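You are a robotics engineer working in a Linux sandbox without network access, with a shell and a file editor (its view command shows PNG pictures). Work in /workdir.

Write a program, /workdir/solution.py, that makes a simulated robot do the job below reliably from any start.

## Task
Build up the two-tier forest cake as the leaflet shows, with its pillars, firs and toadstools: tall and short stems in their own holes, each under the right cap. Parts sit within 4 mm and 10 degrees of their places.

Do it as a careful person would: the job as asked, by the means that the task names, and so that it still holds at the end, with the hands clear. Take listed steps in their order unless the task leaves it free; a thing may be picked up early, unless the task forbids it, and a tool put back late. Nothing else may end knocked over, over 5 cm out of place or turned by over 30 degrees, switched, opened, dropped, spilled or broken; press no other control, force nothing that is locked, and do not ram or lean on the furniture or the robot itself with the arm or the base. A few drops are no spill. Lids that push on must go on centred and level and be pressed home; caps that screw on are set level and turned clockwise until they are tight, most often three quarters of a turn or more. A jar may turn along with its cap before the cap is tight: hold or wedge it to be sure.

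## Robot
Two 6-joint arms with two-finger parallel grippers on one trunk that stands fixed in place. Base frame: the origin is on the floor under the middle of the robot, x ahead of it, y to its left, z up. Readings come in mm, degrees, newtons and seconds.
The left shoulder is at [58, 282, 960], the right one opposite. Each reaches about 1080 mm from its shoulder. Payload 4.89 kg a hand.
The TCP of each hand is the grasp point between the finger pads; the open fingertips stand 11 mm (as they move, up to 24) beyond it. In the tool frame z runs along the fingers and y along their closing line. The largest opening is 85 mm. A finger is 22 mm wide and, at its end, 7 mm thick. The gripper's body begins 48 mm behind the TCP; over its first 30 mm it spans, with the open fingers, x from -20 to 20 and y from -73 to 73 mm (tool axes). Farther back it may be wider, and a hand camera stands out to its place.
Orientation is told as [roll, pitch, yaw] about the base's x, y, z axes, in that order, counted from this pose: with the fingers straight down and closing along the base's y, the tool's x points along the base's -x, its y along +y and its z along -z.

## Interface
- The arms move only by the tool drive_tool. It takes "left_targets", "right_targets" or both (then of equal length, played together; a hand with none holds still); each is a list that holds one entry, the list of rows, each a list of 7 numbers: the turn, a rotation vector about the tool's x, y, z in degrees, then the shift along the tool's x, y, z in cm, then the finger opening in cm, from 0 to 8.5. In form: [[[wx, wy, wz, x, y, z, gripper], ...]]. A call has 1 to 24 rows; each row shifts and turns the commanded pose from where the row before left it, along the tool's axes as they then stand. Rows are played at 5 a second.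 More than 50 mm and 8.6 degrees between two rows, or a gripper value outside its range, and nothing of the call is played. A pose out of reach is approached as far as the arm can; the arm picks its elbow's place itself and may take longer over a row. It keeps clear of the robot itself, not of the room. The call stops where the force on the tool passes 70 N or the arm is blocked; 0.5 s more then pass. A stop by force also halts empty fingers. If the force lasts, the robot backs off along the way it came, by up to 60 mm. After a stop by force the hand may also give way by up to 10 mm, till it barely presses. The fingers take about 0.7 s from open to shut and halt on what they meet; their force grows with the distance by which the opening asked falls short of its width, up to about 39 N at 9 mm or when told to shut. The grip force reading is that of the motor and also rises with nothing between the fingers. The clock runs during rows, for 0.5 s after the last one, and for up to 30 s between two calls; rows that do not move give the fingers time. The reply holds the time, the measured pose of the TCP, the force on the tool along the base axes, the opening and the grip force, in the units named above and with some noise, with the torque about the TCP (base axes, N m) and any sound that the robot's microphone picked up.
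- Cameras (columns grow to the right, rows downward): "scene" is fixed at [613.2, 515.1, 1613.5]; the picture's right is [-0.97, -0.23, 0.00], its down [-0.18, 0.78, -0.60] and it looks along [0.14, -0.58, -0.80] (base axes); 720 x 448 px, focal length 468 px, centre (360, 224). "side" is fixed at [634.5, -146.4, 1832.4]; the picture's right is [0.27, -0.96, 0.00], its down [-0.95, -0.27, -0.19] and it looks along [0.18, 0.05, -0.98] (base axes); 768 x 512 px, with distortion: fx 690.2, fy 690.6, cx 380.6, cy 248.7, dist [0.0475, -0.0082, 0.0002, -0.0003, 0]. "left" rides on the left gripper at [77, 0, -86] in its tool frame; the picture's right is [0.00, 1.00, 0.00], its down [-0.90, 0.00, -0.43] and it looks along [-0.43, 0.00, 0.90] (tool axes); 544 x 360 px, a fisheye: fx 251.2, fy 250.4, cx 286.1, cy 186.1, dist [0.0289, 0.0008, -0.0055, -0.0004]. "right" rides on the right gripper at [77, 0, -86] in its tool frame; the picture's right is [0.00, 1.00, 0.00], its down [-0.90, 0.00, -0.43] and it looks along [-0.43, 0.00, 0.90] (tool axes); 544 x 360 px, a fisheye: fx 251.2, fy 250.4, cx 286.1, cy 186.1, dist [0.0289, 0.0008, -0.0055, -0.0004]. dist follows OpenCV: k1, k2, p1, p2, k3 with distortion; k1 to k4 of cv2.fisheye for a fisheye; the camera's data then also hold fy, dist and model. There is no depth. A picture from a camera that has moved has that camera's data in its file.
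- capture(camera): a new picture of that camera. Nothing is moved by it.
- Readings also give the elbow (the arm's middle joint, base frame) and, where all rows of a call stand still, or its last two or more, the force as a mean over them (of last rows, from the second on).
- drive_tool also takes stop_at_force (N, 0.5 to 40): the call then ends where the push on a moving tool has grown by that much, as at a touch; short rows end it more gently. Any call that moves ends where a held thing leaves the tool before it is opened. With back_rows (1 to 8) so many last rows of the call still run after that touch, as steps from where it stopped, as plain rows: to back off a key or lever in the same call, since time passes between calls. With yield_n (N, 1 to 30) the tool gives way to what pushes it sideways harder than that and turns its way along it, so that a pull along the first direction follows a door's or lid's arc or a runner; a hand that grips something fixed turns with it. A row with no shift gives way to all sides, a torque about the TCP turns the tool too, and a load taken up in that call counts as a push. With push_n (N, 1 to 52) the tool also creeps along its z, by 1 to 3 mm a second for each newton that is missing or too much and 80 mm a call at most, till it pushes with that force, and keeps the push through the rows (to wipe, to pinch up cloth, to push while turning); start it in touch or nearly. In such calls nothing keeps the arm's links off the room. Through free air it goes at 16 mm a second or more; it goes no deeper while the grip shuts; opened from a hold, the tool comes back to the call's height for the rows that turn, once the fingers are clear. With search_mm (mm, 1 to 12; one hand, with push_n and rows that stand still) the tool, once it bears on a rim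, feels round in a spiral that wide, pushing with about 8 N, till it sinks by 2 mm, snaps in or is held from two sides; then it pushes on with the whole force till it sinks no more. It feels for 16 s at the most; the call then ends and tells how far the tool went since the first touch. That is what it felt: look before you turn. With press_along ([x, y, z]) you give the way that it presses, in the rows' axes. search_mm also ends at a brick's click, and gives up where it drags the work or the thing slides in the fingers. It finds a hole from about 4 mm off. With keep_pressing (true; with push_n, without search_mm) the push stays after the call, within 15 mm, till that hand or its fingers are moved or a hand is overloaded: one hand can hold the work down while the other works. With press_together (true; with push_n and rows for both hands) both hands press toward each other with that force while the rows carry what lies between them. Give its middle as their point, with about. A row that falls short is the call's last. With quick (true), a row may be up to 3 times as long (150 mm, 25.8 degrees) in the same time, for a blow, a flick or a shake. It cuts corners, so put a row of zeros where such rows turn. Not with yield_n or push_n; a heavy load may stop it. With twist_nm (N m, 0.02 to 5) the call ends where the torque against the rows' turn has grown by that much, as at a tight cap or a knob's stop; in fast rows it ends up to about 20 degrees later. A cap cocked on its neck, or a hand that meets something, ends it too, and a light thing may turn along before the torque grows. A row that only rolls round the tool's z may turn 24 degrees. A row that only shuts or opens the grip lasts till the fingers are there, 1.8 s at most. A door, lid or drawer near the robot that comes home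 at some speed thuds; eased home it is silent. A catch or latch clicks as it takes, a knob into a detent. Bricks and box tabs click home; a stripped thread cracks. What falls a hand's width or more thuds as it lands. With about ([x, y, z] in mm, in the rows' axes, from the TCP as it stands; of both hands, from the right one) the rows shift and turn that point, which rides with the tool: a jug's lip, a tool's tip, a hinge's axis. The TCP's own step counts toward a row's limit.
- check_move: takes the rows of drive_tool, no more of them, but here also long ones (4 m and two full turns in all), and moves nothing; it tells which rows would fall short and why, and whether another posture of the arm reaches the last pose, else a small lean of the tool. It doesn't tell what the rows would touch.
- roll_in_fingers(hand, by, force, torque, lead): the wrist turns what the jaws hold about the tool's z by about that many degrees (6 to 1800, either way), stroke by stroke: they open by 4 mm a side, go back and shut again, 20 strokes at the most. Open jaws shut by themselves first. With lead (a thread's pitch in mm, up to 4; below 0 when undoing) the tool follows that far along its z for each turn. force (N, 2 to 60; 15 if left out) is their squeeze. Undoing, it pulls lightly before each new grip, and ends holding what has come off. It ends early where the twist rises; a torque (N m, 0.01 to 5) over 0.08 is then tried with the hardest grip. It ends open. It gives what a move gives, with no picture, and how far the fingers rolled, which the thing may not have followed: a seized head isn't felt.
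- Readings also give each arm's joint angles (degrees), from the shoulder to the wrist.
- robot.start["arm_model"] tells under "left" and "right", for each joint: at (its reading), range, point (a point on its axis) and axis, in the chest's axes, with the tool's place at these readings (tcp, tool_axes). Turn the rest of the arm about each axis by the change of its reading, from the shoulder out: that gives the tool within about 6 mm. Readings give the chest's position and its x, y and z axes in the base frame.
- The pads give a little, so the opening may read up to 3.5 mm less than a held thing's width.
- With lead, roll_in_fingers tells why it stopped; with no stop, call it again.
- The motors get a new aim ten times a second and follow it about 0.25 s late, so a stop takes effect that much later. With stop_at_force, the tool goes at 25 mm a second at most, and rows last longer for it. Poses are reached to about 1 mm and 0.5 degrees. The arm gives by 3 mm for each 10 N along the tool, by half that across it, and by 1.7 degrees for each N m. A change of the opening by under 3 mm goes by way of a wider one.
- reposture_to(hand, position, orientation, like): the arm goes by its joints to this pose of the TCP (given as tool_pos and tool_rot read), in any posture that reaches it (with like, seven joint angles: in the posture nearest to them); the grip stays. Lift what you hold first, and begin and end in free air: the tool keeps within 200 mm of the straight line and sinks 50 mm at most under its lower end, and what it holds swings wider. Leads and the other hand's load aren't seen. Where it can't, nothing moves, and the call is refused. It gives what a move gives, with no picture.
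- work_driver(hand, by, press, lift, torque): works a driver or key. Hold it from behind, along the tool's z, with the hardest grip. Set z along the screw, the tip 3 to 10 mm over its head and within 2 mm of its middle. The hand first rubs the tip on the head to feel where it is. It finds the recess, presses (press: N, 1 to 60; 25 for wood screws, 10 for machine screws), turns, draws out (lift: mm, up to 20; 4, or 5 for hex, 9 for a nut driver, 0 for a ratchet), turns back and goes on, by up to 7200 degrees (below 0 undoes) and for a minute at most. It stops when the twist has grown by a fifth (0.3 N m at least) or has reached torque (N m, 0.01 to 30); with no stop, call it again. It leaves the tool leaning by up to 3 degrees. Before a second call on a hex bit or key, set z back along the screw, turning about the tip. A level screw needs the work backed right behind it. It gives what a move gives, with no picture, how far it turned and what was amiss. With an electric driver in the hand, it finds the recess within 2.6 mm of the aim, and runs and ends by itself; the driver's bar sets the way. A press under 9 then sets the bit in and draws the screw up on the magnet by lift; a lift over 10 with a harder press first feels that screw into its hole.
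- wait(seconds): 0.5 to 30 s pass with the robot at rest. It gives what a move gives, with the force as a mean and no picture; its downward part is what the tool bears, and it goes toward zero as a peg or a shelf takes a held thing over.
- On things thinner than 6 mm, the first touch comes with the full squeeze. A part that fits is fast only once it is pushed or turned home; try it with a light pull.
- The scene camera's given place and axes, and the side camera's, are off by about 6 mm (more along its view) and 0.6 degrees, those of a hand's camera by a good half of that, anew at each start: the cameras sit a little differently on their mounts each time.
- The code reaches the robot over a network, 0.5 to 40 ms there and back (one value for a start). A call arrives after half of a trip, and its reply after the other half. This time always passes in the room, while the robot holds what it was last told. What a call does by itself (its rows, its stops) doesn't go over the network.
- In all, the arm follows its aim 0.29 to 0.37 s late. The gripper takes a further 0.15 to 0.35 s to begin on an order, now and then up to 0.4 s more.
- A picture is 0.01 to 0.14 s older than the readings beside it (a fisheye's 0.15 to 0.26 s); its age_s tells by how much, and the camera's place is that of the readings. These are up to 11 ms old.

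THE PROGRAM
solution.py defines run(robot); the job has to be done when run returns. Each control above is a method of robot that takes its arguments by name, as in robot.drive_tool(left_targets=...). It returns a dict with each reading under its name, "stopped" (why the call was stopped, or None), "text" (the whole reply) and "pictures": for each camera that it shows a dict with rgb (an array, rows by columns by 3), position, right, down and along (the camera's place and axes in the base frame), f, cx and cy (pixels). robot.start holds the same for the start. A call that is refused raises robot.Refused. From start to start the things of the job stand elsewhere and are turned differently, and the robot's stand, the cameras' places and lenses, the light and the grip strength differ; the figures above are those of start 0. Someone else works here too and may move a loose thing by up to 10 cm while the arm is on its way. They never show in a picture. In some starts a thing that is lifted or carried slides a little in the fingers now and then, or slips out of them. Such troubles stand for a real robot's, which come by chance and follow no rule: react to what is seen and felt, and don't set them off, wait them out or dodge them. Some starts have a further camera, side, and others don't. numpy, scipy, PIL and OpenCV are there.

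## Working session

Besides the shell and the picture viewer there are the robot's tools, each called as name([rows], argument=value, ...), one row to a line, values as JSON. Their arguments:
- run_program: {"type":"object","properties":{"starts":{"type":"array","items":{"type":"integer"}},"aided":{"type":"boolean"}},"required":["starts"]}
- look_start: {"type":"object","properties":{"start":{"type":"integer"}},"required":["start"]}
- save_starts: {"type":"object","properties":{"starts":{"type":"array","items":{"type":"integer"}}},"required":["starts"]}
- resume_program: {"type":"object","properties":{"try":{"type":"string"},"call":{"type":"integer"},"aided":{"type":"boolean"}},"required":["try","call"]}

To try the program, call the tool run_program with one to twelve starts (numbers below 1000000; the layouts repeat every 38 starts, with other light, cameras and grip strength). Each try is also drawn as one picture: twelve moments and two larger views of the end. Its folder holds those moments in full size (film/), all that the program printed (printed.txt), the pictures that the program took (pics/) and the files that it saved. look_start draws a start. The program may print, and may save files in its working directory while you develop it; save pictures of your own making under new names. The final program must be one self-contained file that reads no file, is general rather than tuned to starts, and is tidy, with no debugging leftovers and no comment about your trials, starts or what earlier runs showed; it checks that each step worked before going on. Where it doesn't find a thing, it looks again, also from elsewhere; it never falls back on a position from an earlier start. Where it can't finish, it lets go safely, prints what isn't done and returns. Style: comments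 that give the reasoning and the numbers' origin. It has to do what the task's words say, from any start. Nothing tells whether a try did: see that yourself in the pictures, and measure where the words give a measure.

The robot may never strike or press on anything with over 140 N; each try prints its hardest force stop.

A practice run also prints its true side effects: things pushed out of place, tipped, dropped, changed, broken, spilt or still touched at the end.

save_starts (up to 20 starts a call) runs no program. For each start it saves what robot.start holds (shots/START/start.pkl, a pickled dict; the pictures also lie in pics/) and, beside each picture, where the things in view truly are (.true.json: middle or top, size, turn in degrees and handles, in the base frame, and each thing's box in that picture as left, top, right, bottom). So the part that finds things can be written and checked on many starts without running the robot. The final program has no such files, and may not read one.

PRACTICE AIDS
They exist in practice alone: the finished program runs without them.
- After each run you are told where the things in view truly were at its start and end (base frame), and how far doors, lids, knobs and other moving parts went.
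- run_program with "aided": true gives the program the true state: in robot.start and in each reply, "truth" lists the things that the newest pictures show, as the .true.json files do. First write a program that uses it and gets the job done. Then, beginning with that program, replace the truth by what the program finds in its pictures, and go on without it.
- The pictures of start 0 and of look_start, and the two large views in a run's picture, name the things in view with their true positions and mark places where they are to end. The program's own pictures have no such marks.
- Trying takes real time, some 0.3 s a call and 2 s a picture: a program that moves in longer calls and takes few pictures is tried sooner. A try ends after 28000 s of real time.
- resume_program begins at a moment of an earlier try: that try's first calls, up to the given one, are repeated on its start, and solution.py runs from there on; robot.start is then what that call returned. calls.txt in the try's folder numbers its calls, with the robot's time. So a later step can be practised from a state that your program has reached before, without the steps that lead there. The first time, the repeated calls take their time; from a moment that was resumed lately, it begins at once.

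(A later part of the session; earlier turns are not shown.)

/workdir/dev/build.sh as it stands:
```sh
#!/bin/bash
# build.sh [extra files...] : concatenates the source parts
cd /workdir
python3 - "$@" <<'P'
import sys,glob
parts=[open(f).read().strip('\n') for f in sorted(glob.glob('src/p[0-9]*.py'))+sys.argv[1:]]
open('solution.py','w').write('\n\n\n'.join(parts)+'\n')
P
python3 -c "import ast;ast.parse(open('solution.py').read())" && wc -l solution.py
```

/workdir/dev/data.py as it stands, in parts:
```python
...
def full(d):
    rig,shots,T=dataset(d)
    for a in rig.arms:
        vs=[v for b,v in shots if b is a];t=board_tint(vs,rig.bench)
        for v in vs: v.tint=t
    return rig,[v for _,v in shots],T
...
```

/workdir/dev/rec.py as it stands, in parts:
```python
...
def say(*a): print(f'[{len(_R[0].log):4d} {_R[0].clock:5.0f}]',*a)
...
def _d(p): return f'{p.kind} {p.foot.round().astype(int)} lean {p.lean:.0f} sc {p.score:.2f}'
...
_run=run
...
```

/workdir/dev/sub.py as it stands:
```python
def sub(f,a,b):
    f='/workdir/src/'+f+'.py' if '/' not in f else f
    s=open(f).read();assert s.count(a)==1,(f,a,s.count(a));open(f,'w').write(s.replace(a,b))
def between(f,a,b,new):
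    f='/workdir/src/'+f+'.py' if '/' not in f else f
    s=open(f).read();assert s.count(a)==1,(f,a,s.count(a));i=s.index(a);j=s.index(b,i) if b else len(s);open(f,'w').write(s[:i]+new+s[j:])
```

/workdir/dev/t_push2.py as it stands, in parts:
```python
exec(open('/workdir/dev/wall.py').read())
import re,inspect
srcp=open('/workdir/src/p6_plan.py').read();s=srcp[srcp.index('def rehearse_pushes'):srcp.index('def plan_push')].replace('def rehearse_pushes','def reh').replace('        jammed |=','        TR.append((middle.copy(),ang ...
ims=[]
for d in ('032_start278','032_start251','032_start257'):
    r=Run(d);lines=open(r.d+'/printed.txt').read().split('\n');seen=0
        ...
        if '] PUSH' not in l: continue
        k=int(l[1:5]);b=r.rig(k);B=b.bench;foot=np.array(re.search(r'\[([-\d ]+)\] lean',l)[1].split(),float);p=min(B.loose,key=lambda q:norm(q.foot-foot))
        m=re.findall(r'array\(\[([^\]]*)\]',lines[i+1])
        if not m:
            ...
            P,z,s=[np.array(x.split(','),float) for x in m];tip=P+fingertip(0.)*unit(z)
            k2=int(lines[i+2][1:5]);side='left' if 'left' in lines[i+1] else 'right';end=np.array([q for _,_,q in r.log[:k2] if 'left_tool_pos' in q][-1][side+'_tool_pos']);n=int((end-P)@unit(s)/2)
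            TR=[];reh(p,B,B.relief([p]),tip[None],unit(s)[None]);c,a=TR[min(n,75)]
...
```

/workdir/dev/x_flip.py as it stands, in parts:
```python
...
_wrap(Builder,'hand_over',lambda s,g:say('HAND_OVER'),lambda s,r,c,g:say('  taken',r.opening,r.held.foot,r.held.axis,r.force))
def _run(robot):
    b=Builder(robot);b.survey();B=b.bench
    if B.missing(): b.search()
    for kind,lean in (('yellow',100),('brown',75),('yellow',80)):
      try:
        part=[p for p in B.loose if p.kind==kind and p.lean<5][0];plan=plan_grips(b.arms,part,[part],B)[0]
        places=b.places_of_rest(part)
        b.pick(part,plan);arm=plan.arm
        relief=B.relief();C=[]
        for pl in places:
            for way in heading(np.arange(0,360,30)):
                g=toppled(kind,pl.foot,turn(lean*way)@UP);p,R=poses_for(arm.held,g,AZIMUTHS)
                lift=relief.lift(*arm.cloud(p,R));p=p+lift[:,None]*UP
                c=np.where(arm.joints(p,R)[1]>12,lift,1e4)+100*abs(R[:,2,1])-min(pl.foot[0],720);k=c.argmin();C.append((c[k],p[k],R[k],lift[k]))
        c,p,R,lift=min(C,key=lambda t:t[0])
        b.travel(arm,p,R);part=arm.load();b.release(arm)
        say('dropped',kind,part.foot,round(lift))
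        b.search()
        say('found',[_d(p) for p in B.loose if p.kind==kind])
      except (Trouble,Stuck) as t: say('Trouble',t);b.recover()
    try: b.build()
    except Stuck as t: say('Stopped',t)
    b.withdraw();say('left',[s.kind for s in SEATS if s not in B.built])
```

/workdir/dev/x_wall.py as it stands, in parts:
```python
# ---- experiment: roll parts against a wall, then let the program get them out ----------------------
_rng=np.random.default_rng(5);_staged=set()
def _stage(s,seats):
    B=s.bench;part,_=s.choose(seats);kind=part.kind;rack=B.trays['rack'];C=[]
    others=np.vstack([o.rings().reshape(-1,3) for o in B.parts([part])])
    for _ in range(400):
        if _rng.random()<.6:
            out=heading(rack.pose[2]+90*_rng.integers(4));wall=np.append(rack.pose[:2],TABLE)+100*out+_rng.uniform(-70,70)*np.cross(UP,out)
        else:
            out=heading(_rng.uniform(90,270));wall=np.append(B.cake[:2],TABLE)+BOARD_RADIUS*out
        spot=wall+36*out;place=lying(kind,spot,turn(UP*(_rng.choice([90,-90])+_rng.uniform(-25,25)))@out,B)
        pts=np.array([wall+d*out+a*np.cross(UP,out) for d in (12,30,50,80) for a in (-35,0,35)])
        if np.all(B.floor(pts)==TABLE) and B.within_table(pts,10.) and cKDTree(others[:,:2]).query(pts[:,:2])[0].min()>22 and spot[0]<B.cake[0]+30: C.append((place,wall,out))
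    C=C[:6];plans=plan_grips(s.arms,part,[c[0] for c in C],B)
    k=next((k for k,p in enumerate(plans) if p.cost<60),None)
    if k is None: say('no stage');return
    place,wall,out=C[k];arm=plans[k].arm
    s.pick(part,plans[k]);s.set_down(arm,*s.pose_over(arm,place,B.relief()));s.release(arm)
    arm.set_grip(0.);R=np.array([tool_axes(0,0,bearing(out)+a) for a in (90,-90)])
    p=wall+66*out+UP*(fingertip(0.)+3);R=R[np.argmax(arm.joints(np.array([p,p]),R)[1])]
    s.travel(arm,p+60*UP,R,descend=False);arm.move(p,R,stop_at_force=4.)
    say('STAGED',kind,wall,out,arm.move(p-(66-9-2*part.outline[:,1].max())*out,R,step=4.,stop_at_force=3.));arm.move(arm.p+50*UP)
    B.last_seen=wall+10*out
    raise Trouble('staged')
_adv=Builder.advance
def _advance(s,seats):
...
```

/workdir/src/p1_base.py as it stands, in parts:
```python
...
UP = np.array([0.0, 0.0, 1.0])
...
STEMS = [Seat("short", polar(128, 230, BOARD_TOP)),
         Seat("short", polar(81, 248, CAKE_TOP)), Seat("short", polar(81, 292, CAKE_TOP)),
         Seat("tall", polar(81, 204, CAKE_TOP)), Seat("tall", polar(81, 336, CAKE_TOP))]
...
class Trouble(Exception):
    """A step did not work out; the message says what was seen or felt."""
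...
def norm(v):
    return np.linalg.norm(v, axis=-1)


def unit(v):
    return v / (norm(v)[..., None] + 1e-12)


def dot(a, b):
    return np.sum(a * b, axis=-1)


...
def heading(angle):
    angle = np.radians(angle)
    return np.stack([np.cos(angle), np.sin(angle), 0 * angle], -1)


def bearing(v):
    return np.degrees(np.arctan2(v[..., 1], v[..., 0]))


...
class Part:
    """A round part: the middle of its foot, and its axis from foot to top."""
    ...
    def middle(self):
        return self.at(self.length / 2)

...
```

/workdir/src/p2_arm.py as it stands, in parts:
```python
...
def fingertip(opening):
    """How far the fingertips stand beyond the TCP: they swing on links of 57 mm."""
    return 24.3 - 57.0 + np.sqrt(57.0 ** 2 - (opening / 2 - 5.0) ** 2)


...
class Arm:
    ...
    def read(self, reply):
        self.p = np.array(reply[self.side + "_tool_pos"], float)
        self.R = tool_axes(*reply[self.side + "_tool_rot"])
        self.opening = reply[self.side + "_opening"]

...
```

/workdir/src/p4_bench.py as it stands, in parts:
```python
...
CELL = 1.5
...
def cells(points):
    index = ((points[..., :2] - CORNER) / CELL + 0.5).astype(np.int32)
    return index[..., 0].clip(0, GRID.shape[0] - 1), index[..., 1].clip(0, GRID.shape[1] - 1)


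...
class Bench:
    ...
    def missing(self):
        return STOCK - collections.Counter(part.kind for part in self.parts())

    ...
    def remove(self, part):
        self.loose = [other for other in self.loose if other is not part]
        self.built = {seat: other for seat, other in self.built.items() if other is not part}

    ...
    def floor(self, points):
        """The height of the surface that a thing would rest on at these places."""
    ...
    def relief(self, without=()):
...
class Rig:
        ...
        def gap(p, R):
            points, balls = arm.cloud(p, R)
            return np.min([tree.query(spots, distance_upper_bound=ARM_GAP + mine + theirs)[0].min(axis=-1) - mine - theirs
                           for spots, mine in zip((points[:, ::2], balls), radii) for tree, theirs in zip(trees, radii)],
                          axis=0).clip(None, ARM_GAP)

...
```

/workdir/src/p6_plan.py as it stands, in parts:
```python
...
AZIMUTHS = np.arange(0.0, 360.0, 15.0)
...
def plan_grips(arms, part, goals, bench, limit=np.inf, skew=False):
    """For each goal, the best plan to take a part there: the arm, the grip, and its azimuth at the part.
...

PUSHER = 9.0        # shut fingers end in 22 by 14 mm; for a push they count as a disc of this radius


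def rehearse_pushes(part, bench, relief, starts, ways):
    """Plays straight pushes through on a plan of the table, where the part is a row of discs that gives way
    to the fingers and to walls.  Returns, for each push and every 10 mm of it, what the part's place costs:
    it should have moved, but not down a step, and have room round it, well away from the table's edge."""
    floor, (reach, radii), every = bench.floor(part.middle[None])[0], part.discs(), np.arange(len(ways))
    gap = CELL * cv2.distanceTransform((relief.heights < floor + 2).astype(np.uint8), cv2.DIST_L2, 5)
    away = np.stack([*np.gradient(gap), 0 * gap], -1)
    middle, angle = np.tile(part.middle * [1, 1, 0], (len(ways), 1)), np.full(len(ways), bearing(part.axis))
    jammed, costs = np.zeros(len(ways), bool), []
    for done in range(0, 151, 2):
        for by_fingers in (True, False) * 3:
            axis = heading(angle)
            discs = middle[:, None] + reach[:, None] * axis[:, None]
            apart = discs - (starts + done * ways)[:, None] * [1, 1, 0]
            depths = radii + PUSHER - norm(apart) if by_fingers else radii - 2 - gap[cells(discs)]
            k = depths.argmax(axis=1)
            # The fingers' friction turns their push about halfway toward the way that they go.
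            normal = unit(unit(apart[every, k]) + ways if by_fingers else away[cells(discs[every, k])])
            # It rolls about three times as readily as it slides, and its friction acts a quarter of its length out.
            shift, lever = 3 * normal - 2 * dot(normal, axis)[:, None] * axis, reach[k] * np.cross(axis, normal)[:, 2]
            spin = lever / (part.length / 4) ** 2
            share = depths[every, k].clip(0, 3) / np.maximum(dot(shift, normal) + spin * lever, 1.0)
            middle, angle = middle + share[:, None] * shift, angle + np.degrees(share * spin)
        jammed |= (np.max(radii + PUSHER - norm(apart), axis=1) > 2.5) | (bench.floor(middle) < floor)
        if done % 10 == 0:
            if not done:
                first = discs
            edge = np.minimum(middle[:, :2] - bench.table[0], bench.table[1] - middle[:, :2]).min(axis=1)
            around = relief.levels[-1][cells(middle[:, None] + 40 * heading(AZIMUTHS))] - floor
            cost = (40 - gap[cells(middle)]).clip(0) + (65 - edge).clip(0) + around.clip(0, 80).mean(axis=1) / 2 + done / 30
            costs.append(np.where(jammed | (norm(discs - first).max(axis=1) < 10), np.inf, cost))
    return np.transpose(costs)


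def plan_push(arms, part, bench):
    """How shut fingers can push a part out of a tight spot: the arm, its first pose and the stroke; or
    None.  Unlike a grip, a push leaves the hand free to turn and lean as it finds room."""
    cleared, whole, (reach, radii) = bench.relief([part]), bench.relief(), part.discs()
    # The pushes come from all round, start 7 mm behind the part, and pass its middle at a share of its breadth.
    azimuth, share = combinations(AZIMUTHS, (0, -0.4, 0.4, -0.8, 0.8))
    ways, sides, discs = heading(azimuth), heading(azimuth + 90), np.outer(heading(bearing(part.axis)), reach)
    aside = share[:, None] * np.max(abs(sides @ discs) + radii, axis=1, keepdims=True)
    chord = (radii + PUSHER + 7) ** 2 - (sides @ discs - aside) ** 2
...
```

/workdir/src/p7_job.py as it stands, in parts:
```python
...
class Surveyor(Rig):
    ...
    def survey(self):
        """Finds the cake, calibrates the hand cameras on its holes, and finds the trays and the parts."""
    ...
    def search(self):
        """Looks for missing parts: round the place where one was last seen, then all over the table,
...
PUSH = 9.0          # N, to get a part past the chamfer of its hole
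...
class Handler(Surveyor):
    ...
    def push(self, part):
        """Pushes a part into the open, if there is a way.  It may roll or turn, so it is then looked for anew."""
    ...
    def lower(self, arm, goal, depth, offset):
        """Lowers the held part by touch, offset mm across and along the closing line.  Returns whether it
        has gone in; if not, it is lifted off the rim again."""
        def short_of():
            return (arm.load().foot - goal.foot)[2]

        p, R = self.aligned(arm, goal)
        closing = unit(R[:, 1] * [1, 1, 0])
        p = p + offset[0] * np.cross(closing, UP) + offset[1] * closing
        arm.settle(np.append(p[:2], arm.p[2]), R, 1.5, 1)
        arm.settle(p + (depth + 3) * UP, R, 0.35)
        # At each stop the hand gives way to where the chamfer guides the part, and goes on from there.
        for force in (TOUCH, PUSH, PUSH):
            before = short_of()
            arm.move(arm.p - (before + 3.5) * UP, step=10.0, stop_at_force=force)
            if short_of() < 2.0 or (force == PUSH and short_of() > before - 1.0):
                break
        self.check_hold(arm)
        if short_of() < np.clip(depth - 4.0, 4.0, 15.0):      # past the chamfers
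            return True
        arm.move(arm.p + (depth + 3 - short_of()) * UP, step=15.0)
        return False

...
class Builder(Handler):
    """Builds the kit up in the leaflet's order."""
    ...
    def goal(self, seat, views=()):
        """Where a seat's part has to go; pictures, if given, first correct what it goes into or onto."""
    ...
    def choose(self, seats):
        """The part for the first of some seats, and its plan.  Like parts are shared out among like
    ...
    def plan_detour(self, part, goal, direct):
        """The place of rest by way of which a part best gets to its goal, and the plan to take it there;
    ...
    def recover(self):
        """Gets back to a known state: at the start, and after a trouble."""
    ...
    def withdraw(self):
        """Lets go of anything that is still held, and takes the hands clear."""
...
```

View /workdir/v/a.png

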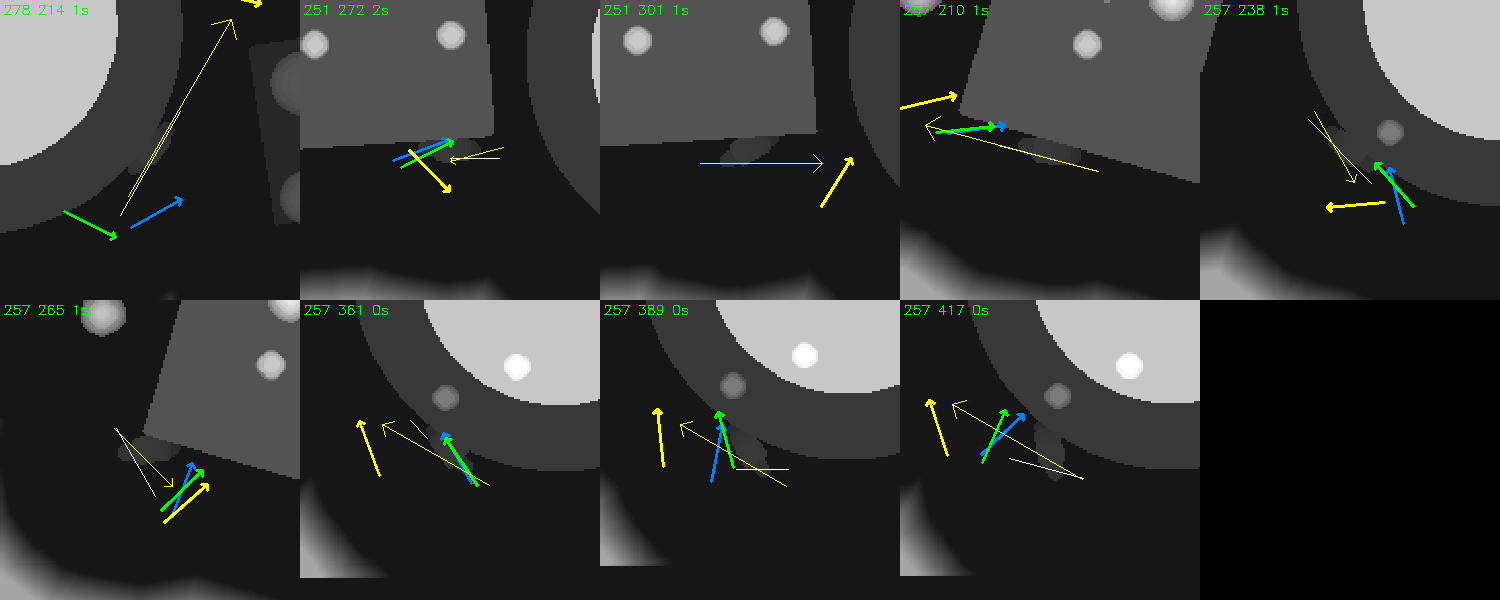

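```bash
cd /workdir && cat > dev/e.py <<'E'
exec(open('/workdir/dev/sub.py').read())
sub('p6_plan','''            cost = (40 - gap[cells(middle)]).clip(0) + (65 - edge).clip(0) + around.clip(0, 80).mean(axis=1) / 2 + done / 30
''','''            cost = ((40 - gap[cells(middle)]).clip(0) + (65 - edge).clip(0) + around.clip(0, 80).mean(axis=1) / 2
                    + (middle[:, 0] - part.middle[0]).clip(0) / 10 + done / 30)
''')
sub('p6_plan','''    it should have moved, but not down a step, and have room round it, well away from the table's edge."""''','''    it should have moved, but not down a step, and have room round it, away from the table's edge and in reach."""''')
s=open('/workdir/dev/x_wall.py').read()
s=s[:s.index('_adv=Builder.advance')].replace('def _stage(s,seats):','def _stage(s,part):').replace('part,_=s.choose(seats);','').replace("raise Trouble('staged')","return True").replace('default_rng(5)','default_rng(8)').replace('C=C[:6]','C=C[:8]').replace('p.cost<60','p.cost<45')
s+='''def _run(robot):
    b=Builder(robot);b.survey();B=b.bench
    if B.missing(): b.search()
    last=None
    for kind in ('short','short','tall','short','short'):
      try:
        seat=STEMS[1] if kind=='short' else STEMS[3];goal=b.goal(seat)
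        part=b.choose([seat])[0]
        if not _stage(b,part): continue
        for n in range(6):
            spot=B.last_seen;old=[p.middle for p in B.loose];b.search()
            part=max((p for p in B.loose if p.kind==kind),key=lambda p:min(norm(p.middle-q) for q in old))
            plan=plan_grips(b.arms,part,[goal],B)[0]
            if not plan.arm: plan=b.plan_detour(part,goal,plan)[1]
            if plan.arm: say('FREE after',n,_d(part),round(plan.cost));break
            b.push(part);B.remove(part);B.last_seen=part.middle
        else: say('NOT FREED');b.search()
      except (Trouble,Stuck) as t: say('Trouble',t);b.recover();B.missing() and b.search()
    b.withdraw()
'''
open('/workdir/dev/x_wall2.py','w').write(s)
E
python3 dev/e.py; dev/build.sh dev/rec.py dev/x_wall2.py
```

```text
2377 solution.py
```

run_program(starts=[251,229,243], aided=true)

```text
start 251: the program ran to its end; ended at 1050 s after 534 calls; force stops 0; side effects: none; picture: runs/033_start251/film.png
truly, at the start (base frame, mm): forest cake middle [824.0, -94.0, 780.0], turned 4.0 degrees; cake pillar middle [931.0, 269.0, 801.0], turned -86.0 degrees; cake pillar middle [934.0, 219.0, 801.0], turned -86.0 degrees; cake pillar middle [937.0, 169.0, 801.0], turned -86.0 degrees; cake pillar middle [940.0, 119.0, 801.0], turned -86.0 degrees; small cake tier middle [957.0, -372.0, 791.0], turned -79.0 degrees; tall toadstool stem middle [834.0, 213.0, 788.0], turned -86.0 degrees; red toadstool cap middle [729.0, -310.0, 758.0], turned -71.0 degrees; short toadstool stem middle [762.0, 355.0, 761.0], turned 30.0 degrees; yellow toadstool cap middle [686.0, -393.0, 759.0], turned -71.0 degrees; short toadstool stem middle [790.0, 110.0, 777.0], turned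 -86.0 degrees; brown toadstool cap middle [771.0, -431.0, 758.0], turned -71.0 degrees; tall toadstool stem middle [840.0, 113.0, 788.0], turned -86.0 degrees; yellow toadstool cap middle [726.0, -472.0, 759.0], turned 12.0 degrees; short toadstool stem middle [710.0, 183.0, 761.0], turned -95.0 degrees; brown toadstool cap middle [665.0, -332.0, 758.0], turned -71.0 degrees
truly, at the end (base frame, mm): forest cake middle [824.0, -94.0, 780.0], turned 4.0 degrees; cake pillar middle [932.0, 269.0, 801.0], turned -87.0 degrees; cake pillar middle [935.0, 219.0, 801.0], turned -87.0 degrees; cake pillar middle [938.0, 169.0, 801.0], turned -87.0 degrees; cake pillar middle [941.0, 119.0, 801.0], turned -87.0 degrees; small cake tier middle [957.0, -372.0, 791.0], turned -79.0 degrees; tall toadstool stem middle [720.0, 49.0, 748.0], turned 60.0 degrees; red toadstool cap middle [729.0, -310.0, 758.0], turned -71.0 degrees; short toadstool stem middle [747.0, 290.0, 747.0], turned -165.0 degrees; yellow toadstool cap middle [686.0, -393.0, 759.0], turned -71.0 degrees; short toadstool stem middle [663.0, -149.0, 747.0], turned -35.0 degrees; brown toadstool cap middle [771.0, -431.0, 758.0], turned -71.0 degrees; tall toadstool stem middle [841.0, 114.0, 788.0], turned -87.0 degrees; yellow toadstool cap middle [726.0, -472.0, 759.0], turned 12.0 degrees; short toadstool stem middle [743.0, 74.0, 747.0], turned 13.0 degrees; brown toadstool cap middle [665.0, -332.0, 758.0], turned -71.0 degrees

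start 229: the program ran to its end; ended at 944 s after 484 calls; force stops 0; side effects: none; picture: runs/033_start229/film.png
truly, at the start (base frame, mm): forest cake middle [813.0, 15.0, 780.0], turned -90.0 degrees; cake pillar middle [983.0, 358.0, 801.0], turned -114.0 degrees; cake pillar middle [963.0, 312.0, 801.0], turned -114.0 degrees; cake pillar middle [943.0, 266.0, 801.0], turned -114.0 degrees; cake pillar middle [923.0, 220.0, 801.0], turned -114.0 degrees; small cake tier middle [971.0, -255.0, 791.0], turned 32.0 degrees; tall toadstool stem middle [872.0, 352.0, 788.0], turned -114.0 degrees; red toadstool cap middle [795.0, -211.0, 758.0], turned -107.0 degrees; short toadstool stem middle [857.0, 451.0, 761.0], turned -45.0 degrees; yellow toadstool cap middle [712.0, -253.0, 759.0], turned -107.0 degrees; short toadstool stem middle [750.0, 289.0, 761.0], turned -28.0 degrees; brown toadstool cap middle [758.0, -334.0, 758.0], turned -107.0 degrees; tall toadstool stem middle [795.0, 233.0, 772.0], turned -158.0 degrees; yellow toadstool cap middle [693.0, -314.0, 759.0], turned -107.0 degrees; short toadstool stem middle [706.0, 291.0, 761.0], turned 27.0 degrees; brown toadstool cap middle [730.0, -192.0, 758.0], turned -107.0 degrees
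truly, at the end (base frame, mm): forest cake middle [813.0, 15.0, 780.0], turned -90.0 degrees; cake pillar middle [987.0, 356.0, 801.0], turned -114.0 degrees; cake pillar middle [967.0, 310.0, 801.0], turned -114.0 degrees; cake pillar middle [946.0, 264.0, 801.0], turned -114.0 degrees; cake pillar middle [926.0, 219.0, 801.0], turned -114.0 degrees; small cake tier middle [971.0, -255.0, 791.0], turned 32.0 degrees; tall toadstool stem middle [768.0, 195.0, 748.0], turned -123.0 degrees; red toadstool cap middle [795.0, -211.0, 758.0], turned -107.0 degrees; short toadstool stem middle [857.0, 451.0, 761.0], turned -45.0 degrees; yellow toadstool cap middle [712.0, -253.0, 759.0], turned -107.0 degrees; short toadstool stem middle [711.0, -125.0, 747.0], turned 89.0 degrees; brown toadstool cap middle [758.0, -334.0, 758.0], turned -107.0 degrees; tall toadstool stem middle [795.0, 233.0, 772.0], turned -158.0 degrees; yellow toadstool cap middle [693.0, -314.0, 759.0], turned -107.0 degrees; short toadstool stem middle [787.0, 354.0, 747.0], turned -33.0 degrees; brown toadstool cap middle [730.0, -192.0, 758.0], turned -107.0 degrees

start 243: the program ran to its end; ended at 769 s after 415 calls; force stops 0; side effects: none; picture: runs/033_start243/film.png
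truly, at the start (base frame, mm): forest cake middle [814.0, 20.0, 780.0], turned 8.0 degrees; cake pillar middle [911.0, 381.0, 801.0], turned -89.0 degrees; cake pillar middle [912.0, 331.0, 801.0], turned -89.0 degrees; cake pillar middle [912.0, 281.0, 801.0], turned -89.0 degrees; cake pillar middle [913.0, 231.0, 801.0], turned -89.0 degrees; small cake tier middle [870.0, -247.0, 791.0], turned -76.0 degrees; tall toadstool stem middle [812.0, 330.0, 788.0], turned -89.0 degrees; red toadstool cap middle [742.0, -254.0, 758.0], turned -99.0 degrees; short toadstool stem middle [708.0, 400.0, 761.0], turned -102.0 degrees; yellow toadstool cap middle [665.0, -307.0, 759.0], turned -99.0 degrees; short toadstool stem middle [763.0, 229.0, 777.0], turned -89.0 degrees; brown toadstool cap middle [722.0, -380.0, 758.0], turned -99.0 degrees; tall toadstool stem middle [813.0, 230.0, 788.0], turned -89.0 degrees; yellow toadstool cap middle [655.0, -370.0, 759.0], turned -99.0 degrees; short toadstool stem middle [708.0, 265.0, 747.0], turned -88.0 degrees; brown toadstool cap middle [637.0, -232.0, 756.0], turned -106.0 degrees
truly, at the end (base frame, mm): forest cake middle [814.0, 20.0, 780.0], turned 8.0 degrees; cake pillar middle [913.0, 380.0, 801.0], turned -90.0 degrees; cake pillar middle [913.0, 330.0, 801.0], turned -90.0 degrees; cake pillar middle [913.0, 280.0, 801.0], turned -90.0 degrees; cake pillar middle [914.0, 230.0, 801.0], turned -90.0 degrees; small cake tier middle [870.0, -247.0, 791.0], turned -76.0 degrees; tall toadstool stem middle [709.0, 153.0, 748.0], turned -59.0 degrees; red toadstool cap middle [742.0, -254.0, 758.0], turned -99.0 degrees; short toadstool stem middle [737.0, 445.0, 747.0], turned 170.0 degrees; yellow toadstool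 cap middle [665.0, -307.0, 759.0], turned -99.0 degrees; short toadstool stem middle [715.0, -102.0, 747.0], turned -130.0 degrees; brown toadstool cap middle [722.0, -380.0, 758.0], turned -99.0 degrees; tall toadstool stem middle [814.0, 230.0, 788.0], turned -90.0 degrees; yellow toadstool cap middle [655.0, -370.0, 759.0], turned -99.0 degrees; short toadstool stem middle [708.0, 265.0, 747.0], turned -88.0 degrees; brown toadstool cap middle [637.0, -232.0, 756.0], turned -106.0 degrees
```

```bash
cd /workdir; for s in 251 229 243; do echo "=== $s"; grep -v '^$' runs/033_start$s/printed.txt | grep -vE "  got |  gauge |  lower in|stock|SEARCH|DETOUR|pushed" | sed 's/  */ /g;s/array//g' | cut -c1-130; done
```

```text
=== 251
[ 64 95] table [ 597. -549. inf inf]
[ 64 95] PICK short [789 110 756] lean 0 sc 0.49 r tilt -40@26 (-6,5) cost 43
[ 65 119] Trouble the right arm did not get to its goal: it fell short
[ 71 132] PICK short [789 110 756] lean 0 sc 0.49 l tilt -50@24 (0,4) cost 29
[ 96 182] STAGED short [721.6 15.7 740. ] [-0.7 0.7 0. ] stopped in row 11 (left hand): the force on the tool changed by as much a
[ 114 209] PUSH short [702 5 749] lean 95 sc 0.36 axis [ 0.7 0.7 -0.1]
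[ 114 209] plan ('left', ([744.8, 52.9, 768.8]), ([-0. , -0.3, -1. ]), ([-60.6, -35. , 0. ])) 0.8s
[ 139 258] PUSH short [683 -31 749] lean 95 sc 0.37 axis [ 0.3 1. -0.1]
[ 139 258] plan ('left', ([698.8, 27.4, 767.6]), ([ 0.2, -0.1, -1. ]), ([-25. , -43.3, 0. ])) 1.4s
[ 166 319] PUSH short [674 -68 749] lean 95 sc 0.41 axis [-0.2 1. -0.1]
[ 166 319] plan ('left', ([657.2, -6.1, 768.8]), ([ 0.2, -0.1, -1. ]), ([ -0., -150., 0.])) 0.5s
[ 193 380] PUSH short [ 681 -172 749] lean 95 sc 0.38 axis [-0.3 1. -0.1]
[ 193 380] plan ('left', ([ 648.7, -125.3, 767.6]), ([ 0.2, 0.1, -1. ]), ([ 60. , -103.9, 0. ])) 0.6s
[ 221 439] PUSH short [ 695 -192 750] lean 95 sc 0.38 axis [-0.3 0.9 -0.1]
[ 221 439] plan ('left', ([ 702. , -207.6, 768.2]), ([ 0.2, 0.1, -1. ]), ([-35.4, 35.4, 0. ])) 1.4s
[ 250 499] FREE after 5 short [ 651 -166 750] lean 95 sc 0.41 31
[ 250 499] PICK tall [833 213 756] lean 0 sc 0.55 l tilt -50@28 (-4,7) cost 20
[ 278 562] STAGED tall [722.4 16.3 740. ] [-0.7 0.7 0. ] stopped in row 11 (left hand): the force on the tool changed by as much a
[ 296 590] PUSH tall [695 1 750] lean 93 sc 0.44 axis [ 0.7 0.7 -0.1]
[ 296 590] plan ('left', ([755.5, 58.1, 766.6]), ([ 0., 0., -1.]), ([-77.9, -45. , 0. ])) 1.0s
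[ 321 638] PUSH tall [671 -15 750] lean 93 sc 0.44 axis [ 0.7 0.7 -0.1]
[ 321 638] plan ('left', ([661.5, -29.7, 769.1]), ([ 0.2, -0.1, -1. ]), ([20.7, 77.3, 0. ])) 0.7s
[ 346 686] FREE after 2 tall [689 58 750] lean 94 sc 0.48 20
[ 346 686] PICK short [709 182 740] lean 0 sc 0.40 l tilt 60@26 (0,4) cost 40
[ 375 747] STAGED short [760.7 159.9 740. ] [-1. -0.1 0. ] None
[ 393 774] PUSH short [755 179 750] lean 95 sc 0.29 axis [-0.1 -1. -0.1]
[ 393 774] plan ('left', ([736.5, 113.9, 769.1]), ([ 0.4, 0.3, -0.9]), ([ 0., 70., 0.])) 2.2s
[ 417 820] PUSH short [750 186 750] lean 95 sc 0.38 axis [ 0.2 -1. -0.1]
[ 417 820] plan ('left', ([736.5, 198.1, 769.1]), ([ 0.4, 0.3, -0.9]), ([ -0., -110., 0.])) 0.8s
[ 441 866] PUSH short [753 96 749] lean 95 sc 0.45 axis [ 0.4 -0.9 -0.1]
[ 441 866] plan ('left', ([793.6, 65.2, 769.1]), ([-0.2, 0.1, -1. ]), ([-30., 0., 0.])) 0.8s
[ 464 909] FREE after 3 short [735 93 750] lean 95 sc 0.45 33
[ 464 909] PICK short [761 354 740] lean 0 sc 0.37 l tilt -40@26 (-4,7) cost 24
[ 490 967] STAGED short [757.1 238.5 740. ] [-1. -0.1 0. ] stopped in row 11 (left hand): the force on the tool changed by as much
[ 508 992] PUSH short [750 261 750] lean 95 sc 0.34 axis [-0. -1. -0.1]
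[ 508 992] plan ('right', ([732.6, 196. , 769.9]), ([ 0.4, 0.3, -0.9]), ([ 0., 120., 0.])) 0.8s
[ 533 1044] FREE after 1 short [740 310 749] lean 95 sc 0.49 39
calls 534 pics 104 cpu 144 MB 285
=== 229
[ 64 100] table [ 598.5 -450. inf inf]
[ 64 100] PICK short [705 292 740] lean 0 sc 0.36 l tilt 60@26 (0,4) cost 45
[ 93 174] STAGED short [809.5 399.7 740. ] [-0.9 0.4 0. ] None
[ 111 203] PUSH short [794 385 750] lean 95 sc 0.39 axis [ 0.3 0.9 -0.1]
[ 111 203] plan ('left', ([804.7, 442.1, 766.6]), ([ 0., 0., -1.]), ([ -7.8, -29. , 0. ])) 1.4s
[ 136 250] PUSH short [786 366 750] lean 95 sc 0.39 axis [ 0.4 0.9 -0.1]
[ 136 250] plan ('left', ([796.7, 421.3, 766.6]), ([ 0., 0., -1.]), ([ -7.8, -29. , 0. ])) 1.7s
[ 160 298] PUSH short [780 359 750] lean 95 sc 0.43 axis [ 0.6 0.8 -0.1]
[ 160 298] plan ('left', ([756.9, 360. , 768.6]), ([ 0.2, -0.1, -1. ]), ([21.2, 21.2, 0. ])) 1.8s
[ 184 344] PUSH short [792 367 750] lean 95 sc 0.38 axis [ 0.3 0.9 -0.1]
[ 184 344] plan ('left', ([800.9, 429.8, 769.6]), ([ 0.4, -0.3, -0.9]), ([-50. , -86.6, 0. ])) 0.8s
[ 209 394] PUSH short [790 360 750] lean 95 sc 0.39 axis [ 0.3 1. -0.1]
[ 209 394] plan ('left', ([803. , 420.7, 768.6]), ([ 0.2, -0.1, -1. ]), ([-45. , -77.9, 0. ])) 0.7s
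[ 234 441] PUSH short [782 345 750] lean 95 sc 0.40 axis [ 0.3 1. -0.1]
[ 234 441] plan ('left', ([791. , 407.8, 769.1]), ([ 0.4, -0.3, -0.9]), ([-50. , -86.6, 0. ])) 0.8s
[ 242 460] NOT FREED
[ 252 475] PICK short [750 290 740] lean 0 sc 0.46 l tilt 50@24 (0,4) cost 34
[ 277 527] STAGED short [702.1 -86. 740. ] [-0.7 -0.7 0. ] stopped in row 11 (left hand): the force on the tool changed by as much
[ 289 549] cake d [ 0.9 -1.7 -0.2] holes 21
[ 297 568] PUSH short [ 711 -106 750] lean 95 sc 0.37 axis [-0.7 0.7 -0.1]
[ 297 568] plan ('left', ([665. , -65.7, 767.6]), ([ 0.2, 0.1, -1. ]), ([ 25. , -43.3, 0. ])) 1.4s
[ 316 609] FREE after 1 short [ 732 -126 750] lean 95 sc 0.49 34
[ 316 609] PICK tall [874 352 756] lean 1 sc 0.59 l tilt -50@28 (-4,7) cost 24
[ 343 664] STAGED tall [711.3 124.5 740. ] [-0.7 0.7 0. ] stopped in row 10 (left hand): the force on the tool changed by as much 
[ 354 681] cake d [-1.2 1.1 0. ] holes 17
[ 361 694] PUSH tall [684 108 750] lean 93 sc 0.46 axis [ 0.7 0.7 -0.1]
[ 361 694] plan ('left', ([741.4, 166.9, 766.6]), ([ 0., 0., -1.]), ([-60.6, -35. , 0. ])) 0.9s
[ 386 739] PUSH tall [667 96 751] lean 94 sc 0.48 axis [ 0.6 0.8 -0.1]
[ 386 739] plan ('left', ([659. , 80.4, 766.6]), ([ 0., 0., -1.]), ([40. , 69.3, 0. ])) 0.8s
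[ 411 786] PUSH tall [704 163 750] lean 93 sc 0.46 axis [ 1. -0. -0.1]
[ 411 786] plan ('left', ([697.1, 145.4, 769.1]), ([ 0.2, -0.1, -1. ]), ([60.6, 35. , 0. ])) 1.1s
[ 434 833] PUSH tall [764 194 750] lean 93 sc 0.49 axis [ 0.9 -0.4 -0.1]
[ 434 833] plan ('left', ([837.3, 181.8, 766.6]), ([ 0., 0., -1.]), ([-70., 0., 0.])) 0.4s
[ 459 884] PUSH tall [703 160 750] lean 93 sc 0.37 axis [ 1. 0.1 -0.1]
[ 459 884] plan ('left', ([692.3, 145.4, 768.2]), ([ 0.2, -0.1, -1. ]), ([60.6, 35. , 0. ])) 1.0s
[ 483 932] FREE after 5 tall [746 220 750] lean 93 sc 0.50 52
[ 483 932] no stage
[ 483 932] no stage
calls 484 pics 97 cpu 118 MB 292
=== 243
[ 64 100] table [ 597. -450. inf inf]
[ 64 100] PICK short [709 400 740] lean 0 sc 0.36 r tilt -40@26 (-4,7) cost 41
[ 79 140] Trouble there is no room for the hand at the short's place
[ 82 146] EMPTY
[ 92 171] PUT_DOWN
[ 113 196] left d [ 0.3 -0.4 0.1] lean 0.0 sc 0.58 LOOSE
[ 113 196] PICK short [763 230 756] lean 0 sc 0.43 r tilt -50@24 (0,4) cost 33
[ 141 248] STAGED short [720.6 -97.4 740. ] [-0.6 -0.8 0. ] stopped in row 12 (right hand): the force on the tool changed by as mu
[ 152 263] FREE after 0 short [ 908 -206 740] lean 0 sc 0.36 28
[ 152 263] PICK tall [812 331 756] lean 0 sc 0.52 l tilt -50@36 (-6,5) cost 29
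[ 176 316] STAGED tall [711.7 129.9 740. ] [-0.7 0.7 0. ] None
[ 187 333] cake d [1.1 0.7 0. ] holes 13
[ 194 345] PUSH tall [686 113 750] lean 93 sc 0.46 axis [ 0.7 0.7 -0.1]
[ 194 345] plan ('left', ([745.2, 170.6, 766.6]), ([ 0., 0., -1.]), ([-60.6, -35. , 0. ])) 1.0s
[ 218 389] PUSH tall [668 85 750] lean 94 sc 0.49 axis [ 0.5 0.9 -0.1]
[ 218 389] plan ('left', ([655.2, 71.4, 767.6]), ([ 0.2, -0.1, -1. ]), ([23.3, 86.9, 0. ])) 0.5s
[ 243 438] FREE after 2 tall [686 131 750] lean 93 sc 0.48 74
[ 243 438] PICK short [762 330 756] lean 0 sc 0.53 l tilt 60@26 (0,4) cost 30
[ 269 497] STAGED short [736.4 335.8 740. ] [-1. -0. 0.] None
[ 287 524] PUSH short [732 312 750] lean 95 sc 0.34 axis [-0.2 1. -0.1]
[ 287 524] plan ('left', ([721.6, 291.3, 767.6]), ([ 0. , 0.3, -1. ]), ([ 0., 150., 0.])) 1.1s
[ 305 562] FREE after 1 short [731 464 749] lean 95 sc 0.28 26
[ 305 562] PICK short [731 464 749] lean 95 sc 0.28 l tilt 90@26 (6,5) cost 22
[ 329 610] STAGED short [737. 360.9 740. ] [-1. -0. 0.] stopped in row 11 (left hand): the force on the tool changed by as much as
[ 347 637] PUSH short [732 383 750] lean 95 sc 0.29 axis [-0.1 -1. -0.1]
[ 347 637] plan ('left', ([723.5, 324.1, 766.6]), ([ 0., 0., -1.]), ([ 0., 120., 0.])) 1.0s
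[ 372 684] PUSH short [729 409 750] lean 95 sc 0.31 axis [ 0. -1. -0.1]
[ 372 684] plan ('left', ([721.5, 433.1, 768.2]), ([ 0.4, -0.3, -0.9]), ([-18.1, -67.6, 0. ])) 0.8s
[ 396 728] PUSH short [730 383 750] lean 95 sc 0.34 axis [ 0.1 -1. -0.1]
[ 396 728] plan ('left', ([714.4, 331.4, 769.1]), ([ 0.4, -0.3, -0.9]), ([ 0., 130., 0.])) 0.8s
[ 414 763] FREE after 3 short [740 467 749] lean 95 sc 0.40 36
calls 415 pics 81 cpu 99 MB 289
```

```bash
cd /workdir && dev/build.sh && cat > dev/t_push3.py <<'E'
exec(open('/workdir/dev/wall.py').read())
import re
srcp=open('/workdir/src/p6_plan.py').read();S=srcp[srcp.index('def rehearse_pushes'):srcp.index('def plan_push')].replace('def rehearse_pushes','def reh').replace('        jammed |=','        TR.append((middle.copy(),angle.copy()))\n        jammed |=')
S=S.replace('+ ways if','+ MU*ways if').replace('3 * normal - 2 * dot','ROLL * normal - (ROLL-1) * dot').replace('(part.length / 4)','(part.length / GY)');exec(S)
cases=[]
for d in ('032_start278','032_start251','032_start257','033_start251','033_start229','033_start243'):
    r=Run(d);lines=open(r.d+'/printed.txt').read().split('\n')
    for i,l in enumerate(lines):
        if '] PUSH' not in l: continue
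        m=re.findall(r'array\(\[([^\]]*)\]',lines[i+1])
        if not m: continue
        k=int(l[1:5]);b=r.rig(k);B=b.bench;foot=np.array(re.search(r'\[([-\d ]+)\] lean',l)[1].split(),float)
        ax=np.array(re.search(r'axis \[([^\]]*)\]',l)[1].split(),float);kind=l.split()[l.split().index('PUSH')+1]
        p=min(B.loose,key=lambda q:norm(q.foot-foot))
        if norm(p.foot-foot)>3: p=Part(kind,foot,unit(ax))
        P,z,s=[np.array(x.split(','),float) for x in m];tip=P+fingertip(0.)*unit(z)
        k2=int(lines[i+2][1:5]);side='left' if 'left' in lines[i+1] else 'right';end=np.array([q for _,_,q in r.log[:k2] if 'left_tool_pos' in q][-1][side+'_tool_pos']);n=max(int((end-P)@unit(s)/2),0)
        nx=next((x for x in lines[i+2:] if ('] PUSH' in x or 'FREE after' in x or 'PICK' in x or 'STAGED' in x)),None)
        if not nx or 'lean 9' not in nx: continue
        f2=np.array(re.search(r'\[([-\d ]+)\] lean',nx)[1].split(),float)
        if norm(f2-foot)>200: continue
        rel=B.relief([p]);rel.levels=rel.levels[-1:];rel.for_balls=None
        cases.append((d[9:],k,p,B,rel,tip,s,min(n,75),f2))
print(len(cases))
def errs():
    global TR
    E=[]
    for d,k,p,B,rel,tip,s,n,f2 in cases:
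        TR=[];reh(p,B,rel,tip[None],unit(s)[None]);c,a=TR[n];E.append(norm((c[0]-p.length/2*heading(a[0])-f2)[:2]))
    return np.array(E)
MU,ROLL,GY,PUSHER=1.,3.,4.,9.
for (d,k,p,B,rel,tip,s,n,f2),e in zip(cases,errs()): print(d,k,p.kind,'stroke',round(norm(s)),'done',2*n,'along',round(unit(s)@p.axis,2),'aside',round(np.cross(unit(s),p.middle-tip)[2]),'moved',round(norm(f2-p.foot)),'err',round(e))
for MU,ROLL,GY,PUSHER in [(0.3,3,4,9),(0.6,3,4,9),(1,3,4,9),(1,3,4,7),(.6,3,4,7),(.3,3,4,7),(.6,1.5,4,8),(.6,8,4,8),(.6,3,6,8),(.6,3,3,8),(1,3,6,7),(2,3,4,7)]:
    E=errs();print(MU,ROLL,GY,PUSHER,round(E.mean(),1),round(np.median(E),1))
E
time python3 dev/t_push3.py; grep -n "def confirm" -A42 src/p5_find.py
```

```text
2276 solution.py
34
278 214 short stroke 88 done 88 along -0.98 aside -6 moved 57 err 50
251 272 short stroke 38 done 36 along -1.0 aside -6 moved 20 err 8
257 265 short stroke 58 done 58 along 0.41 aside 13 moved 52 err 9
257 361 short stroke 38 done 18 along -1.0 aside 5 moved 12 err 4
257 389 short stroke 38 done 38 along 0.56 aside -14 moved 24 err 19
257 417 short stroke 58 done 56 along 0.5 aside -14 moved 56 err 7
251 114 short stroke 70 done 70 along -0.95 aside 8 moved 41 err 34
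251 139 short stroke 50 done 50 along -0.96 aside 5 moved 38 err 26
251 166 short stroke 150 done 150 along -0.98 aside 8 moved 104 err 24
251 193 short stroke 120 done 28 along -0.96 aside 5 moved 25 err 17
251 221 short stroke 50 done 50 along 0.89 aside -11 moved 51 err 11
251 296 tall stroke 90 done 34 along -0.97 aside 11 moved 29 err 23
251 321 tall stroke 80 done 80 along 0.87 aside -15 moved 75 err 35
251 393 short stroke 70 done 32 along -0.99 aside -7 moved 8 err 7
251 417 short stroke 110 done 108 along 0.97 aside 8 moved 90 err 16
251 441 short stroke 30 done 30 along -0.39 aside -9 moved 18 err 11
251 508 short stroke 120 done 66 along -1.0 aside -7 moved 50 err 6
229 111 short stroke 30 done 28 along -0.99 aside 6 moved 21 err 15
229 136 short stroke 30 done 16 along -0.98 aside 7 moved 9 err 8
229 160 short stroke 30 done 28 along 0.98 aside -8 moved 14 err 5
229 184 short stroke 100 done 100 along -0.98 aside 8 moved 7 err 46
229 209 short stroke 90 done 28 along -0.97 aside 9 moved 17 err 11
229 297 short stroke 50 done 50 along -0.96 aside 9 moved 29 err 13
229 361 tall stroke 70 done 24 along -0.95 aside 12 moved 20 err 17
229 386 tall stroke 80 done 78 along 0.98 aside -5 moved 76 err 58
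229 411 tall stroke 70 done 68 along 0.85 aside -1 moved 68 err 49
229 434 tall stroke 70 done 68 along -0.92 aside 0 moved 70 err 34
229 459 tall stroke 70 done 70 along 0.92 aside -1 moved 74 err 41
243 194 tall stroke 70 done 40 along -0.96 aside 11 moved 33 err 26
243 218 tall stroke 90 done 88 along 0.97 aside -11 moved 50 err 52
243 287 short stroke 150 done 150 along 0.98 aside -7 moved 152 err 56
243 347 short stroke 120 done 28 along -0.99 aside -6 moved 26 err 14
243 372 short stroke 70 done 68 along 0.96 aside 9 moved 26 err 50
243 396 short stroke 130 done 128 along -0.99 aside -7 moved 84 err 12
0.3 3 4 9 29.5 23.9
0.6 3 4 9 23.3 18.7
1 3 4 9 23.9 16.8
1 3 4 7 23.1 18.2
0.6 3 4 7 26.4 19.8
0.3 3 4 7 29.9 20.4
0.6 1.5 4 8 21.6 17.7
0.6 8 4 8 34.5 25.5
0.6 3 6 8 28.0 21.4
0.6 3 3 8 25.3 18.1
1 3 6 7 24.0 20.6
2 3 4 7 24.4 17.1
328:def confirm(guess, views, bench, known=False):
329-    """A guess, fitted to the pictures, or None if they do not bear it out.  True parts score from 0.3
330-    upward, and mere chance up to 0.2.  Less colour is asked of a part that is known to have been there."""
331-    views = facing(views, guess.middle, 6)
332-    if not known and colour_fit(guess, views, bench) < 0.15:
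333-        return None
334-    match = Match(guess, views[:4], bench)
335-    step, score = match.scatter(usual_leeway(guess), 1.5)
336-    if score < 0.06 and not known:
337-        return None
338-    part = fit(match.shifted(step), views, bench, usual_leeway(guess))
339-    # Edges leave a part's height and lean in doubt, so a pose of rest wins unless it fits clearly worse.
340-    resting = max((fit(pose, views, bench, 0.3 * usual_leeway(pose)) for pose in at_rest(guess, part, bench)),
341-                  key=lambda pose: pose.score)
342-    part = resting if resting.score > 0.85 * part.score else part
343-    core = part.at(np.linspace(0.1 if part.lean > 65 else 0.7, 0.9, 9) * part.length)
344-    possible = np.all(core[:, 2] >= bench.floor(core)) and bench.within_table(part.middle, 0.0)
345-    least = 0.36 if part.kind in CAPS and part.lean > 45 and not known else 0.24    # so many guesses give chance more room
346-    return part if possible and part.score > least and colour_fit(part, views, bench) > (0.08 if known else 0.25) else None
347-
348-
349-def find_parts(kinds, views, bench, middle, half):
350-    """Looks for the missing parts of some kinds, in holes and then in a stretch of the table.  The best
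351-    fits are taken first, as a part also half fits guesses of other kinds at its place."""
352-    for in_holes in (True, False):
353-        guesses = [guess for kind, count in bench.missing().items() if kind in kinds for guess in (
354-            hole_guesses(kind, bench) if in_holes else colour_guesses(kind, count + 6, views, bench, middle, half))]
355-        found = [confirm(guess, views, bench) for guess in guesses if not any(map(guess.overlaps, bench.parts()))]
356-        for part in sorted(filter(None, found), key=lambda part: -part.score):
357-            if bench.missing()[part.kind] and not any(map(part.overlaps, bench.parts())):
358-                bench.add(part)
real	0m24.295s
user	0m23.640s
sys	0m0.305s
```

```bash
cd /workdir && cat > dev/e.py <<'E'
exec(open('/workdir/dev/sub.py').read())
between('p6_plan','PUSHER = 9.0',None,'''def rehearse_pushes(part, bench, relief, starts, ways):
    """Plays straight pushes through on a plan of the table.  The part is a row of discs that gives way to
    walls and to the flat of a finger.  Returns, for each push and every 10 mm of it, what the part's place
    costs: it should have moved, but not down a step, and have room round it, on the table and in reach."""
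    floor, (reach, radii), every = bench.floor(part.middle[None])[0], part.discs(), np.arange(len(ways))
    gap = CELL * cv2.distanceTransform((relief.heights < floor + 2).astype(np.uint8), cv2.DIST_L2, 5)
    away, sides = np.stack([*np.gradient(gap), 0 * gap], -1), np.cross(UP, ways)[:, None]
    middle, angle = np.tile(part.middle * [1, 1, 0], (len(ways), 1)), np.full(len(ways), bearing(part.axis))
    first, jammed, costs = middle[0] + np.outer(reach, heading(angle[0])), np.zeros(len(ways), bool), []
    for done in range(0, 151, 2):
        for by_finger in (True, False) * 3:
            axis = heading(angle)
            discs = middle[:, None] + reach[:, None] * axis[:, None]
            apart = discs - (starts + done * ways)[:, None] * [1, 1, 0]
            apart -= dot(apart, sides).clip(-FLAT, FLAT)[..., None] * sides
            depths = radii + FINGER_END - norm(apart) if by_finger else radii - 2 - gap[cells(discs)]
            k = depths.argmax(axis=1)
            # The finger's friction turns its push toward the way that it goes.  The part rolls more readily
            # than it slides, and the table's friction on it acts about a third of its length from its middle.
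            normal = unit(unit(apart[every, k]) + MU * ways if by_finger else away[cells(discs[every, k])])
            shift, lever = ROLL * normal - (ROLL - 1) * dot(normal, axis)[:, None] * axis, reach[k] * np.cross(axis, normal)[:, 2]
            spin = lever / (part.length / GY) ** 2
            share = depths[every, k].clip(0, 3) / np.maximum(dot(shift, normal) + spin * lever, 1.0)
            middle, angle = middle + share[:, None] * shift, angle + np.degrees(share * spin)
        jammed |= (np.max(radii + FINGER_END - norm(apart), axis=1) > 2.5) | (bench.floor(middle) < floor)
        if done % 10 == 0:
            edge = np.minimum(middle[:, :2] - bench.table[0], bench.table[1] - middle[:, :2]).min(axis=1)
            around = relief.levels[-1][cells(middle[:, None] + 40 * heading(AZIMUTHS))] - floor
            cost = ((40 - gap[cells(middle)]).clip(0) + (65 - edge).clip(0) + around.clip(0, 80).mean(axis=1) / 2
                    + (middle[:, 0] - part.middle[0]).clip(0) / 10 + done / 30)
            costs.append(np.where(jammed | (norm(discs - first).max(axis=1) < 10), np.inf, cost))
    return np.transpose(costs)
''')
s=open('/workdir/dev/t_push3.py').read()
s=s.replace("srcp.index('def plan_push')","None").replace("S=S.replace('+ ways if'","exec(S)\n#").replace('MU,ROLL,GY,PUSHER=1.,3.,4.,9.','MU,ROLL,GY,FLAT,FINGER_END=1.,3.,4.,4.,7.')
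s=s[:s.index('for (d,k,p,B,rel,tip,s,n,f2),e in zip')]+'''
cases=[c for c in cases if 2*c[7]>norm(c[6])-6];print(len(cases))
out=[]
for MU,ROLL,GY,FLAT in itertools.product((.5,1,2),(1,2),(2,3,4),(2,4)):
    E=errs();out.append((round(E.mean(),1),round(np.median(E),1),MU,ROLL,GY,FLAT))
for o in sorted(out)[:12]: print(*o)
print(*sorted(out)[-1])
'''
open('/workdir/dev/t_push3.py','w').write(s)
E
cp src/p6_plan.py v/p6_disc.py; python3 dev/e.py; time python3 dev/t_push3.py; grep -n "^PAD_HALF\|FINGER_\|^def tool_axes" -A2 src/p2_arm.py src/p1_base.py | head -30; grep -n "def overlaps" -A8 src/p1_base.py
```

```text
34
24
20.1 14.8 2 1 2 4
20.5 17.6 2 1 2 2
21.1 14.4 1 1 2 2
21.4 17.3 1 1 2 4
22.4 15.8 0.5 1 2 2
22.8 17.0 0.5 1 2 4
23.3 17.3 2 1 3 4
23.8 16.9 2 1 3 2
24.4 17.0 1 1 3 4
24.8 17.8 1 1 3 2
25.6 17.8 0.5 1 3 4
25.7 20.0 2 1 4 4
30.9 37.9 0.5 2 2 4
src/p2_arm.py:5:PAD_HALF = 11.0
src/p2_arm.py-6-CAMERA = np.array([77.0, 0.0, -86.0])   # in the tool frame
src/p2_arm.py-7-CAMERA_AXES = turn([0.0, -25.6, 0.0]) @ turn([0.0, 0.0, 90.0])     # its right, down and along
--
src/p1_base.py:163:def tool_axes(roll, pitch, yaw):
src/p1_base.py-164-    """The tool's axes (columns) for an orientation as the robot tells it."""
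src/p1_base.py-165-    angles = np.stack(np.broadcast_arrays(roll, pitch, yaw), -1).astype(float)
269:    def overlaps(self, other):
270-        mine, theirs = (np.linspace(part.outline[0, 0], part.length, 12) for part in (self, other))
271-        return np.any(norm(self.at(mine)[:, None] - other.at(theirs)) < 0.6 * (self.radius(mine)[:, None] + other.radius(theirs)))
272-
273-    @property
274-    def middle(self):
275-        return self.at(self.length / 2)
276-
277-    @property
real	0m42.583s
user	0m42.454s
sys	0m0.202s
```

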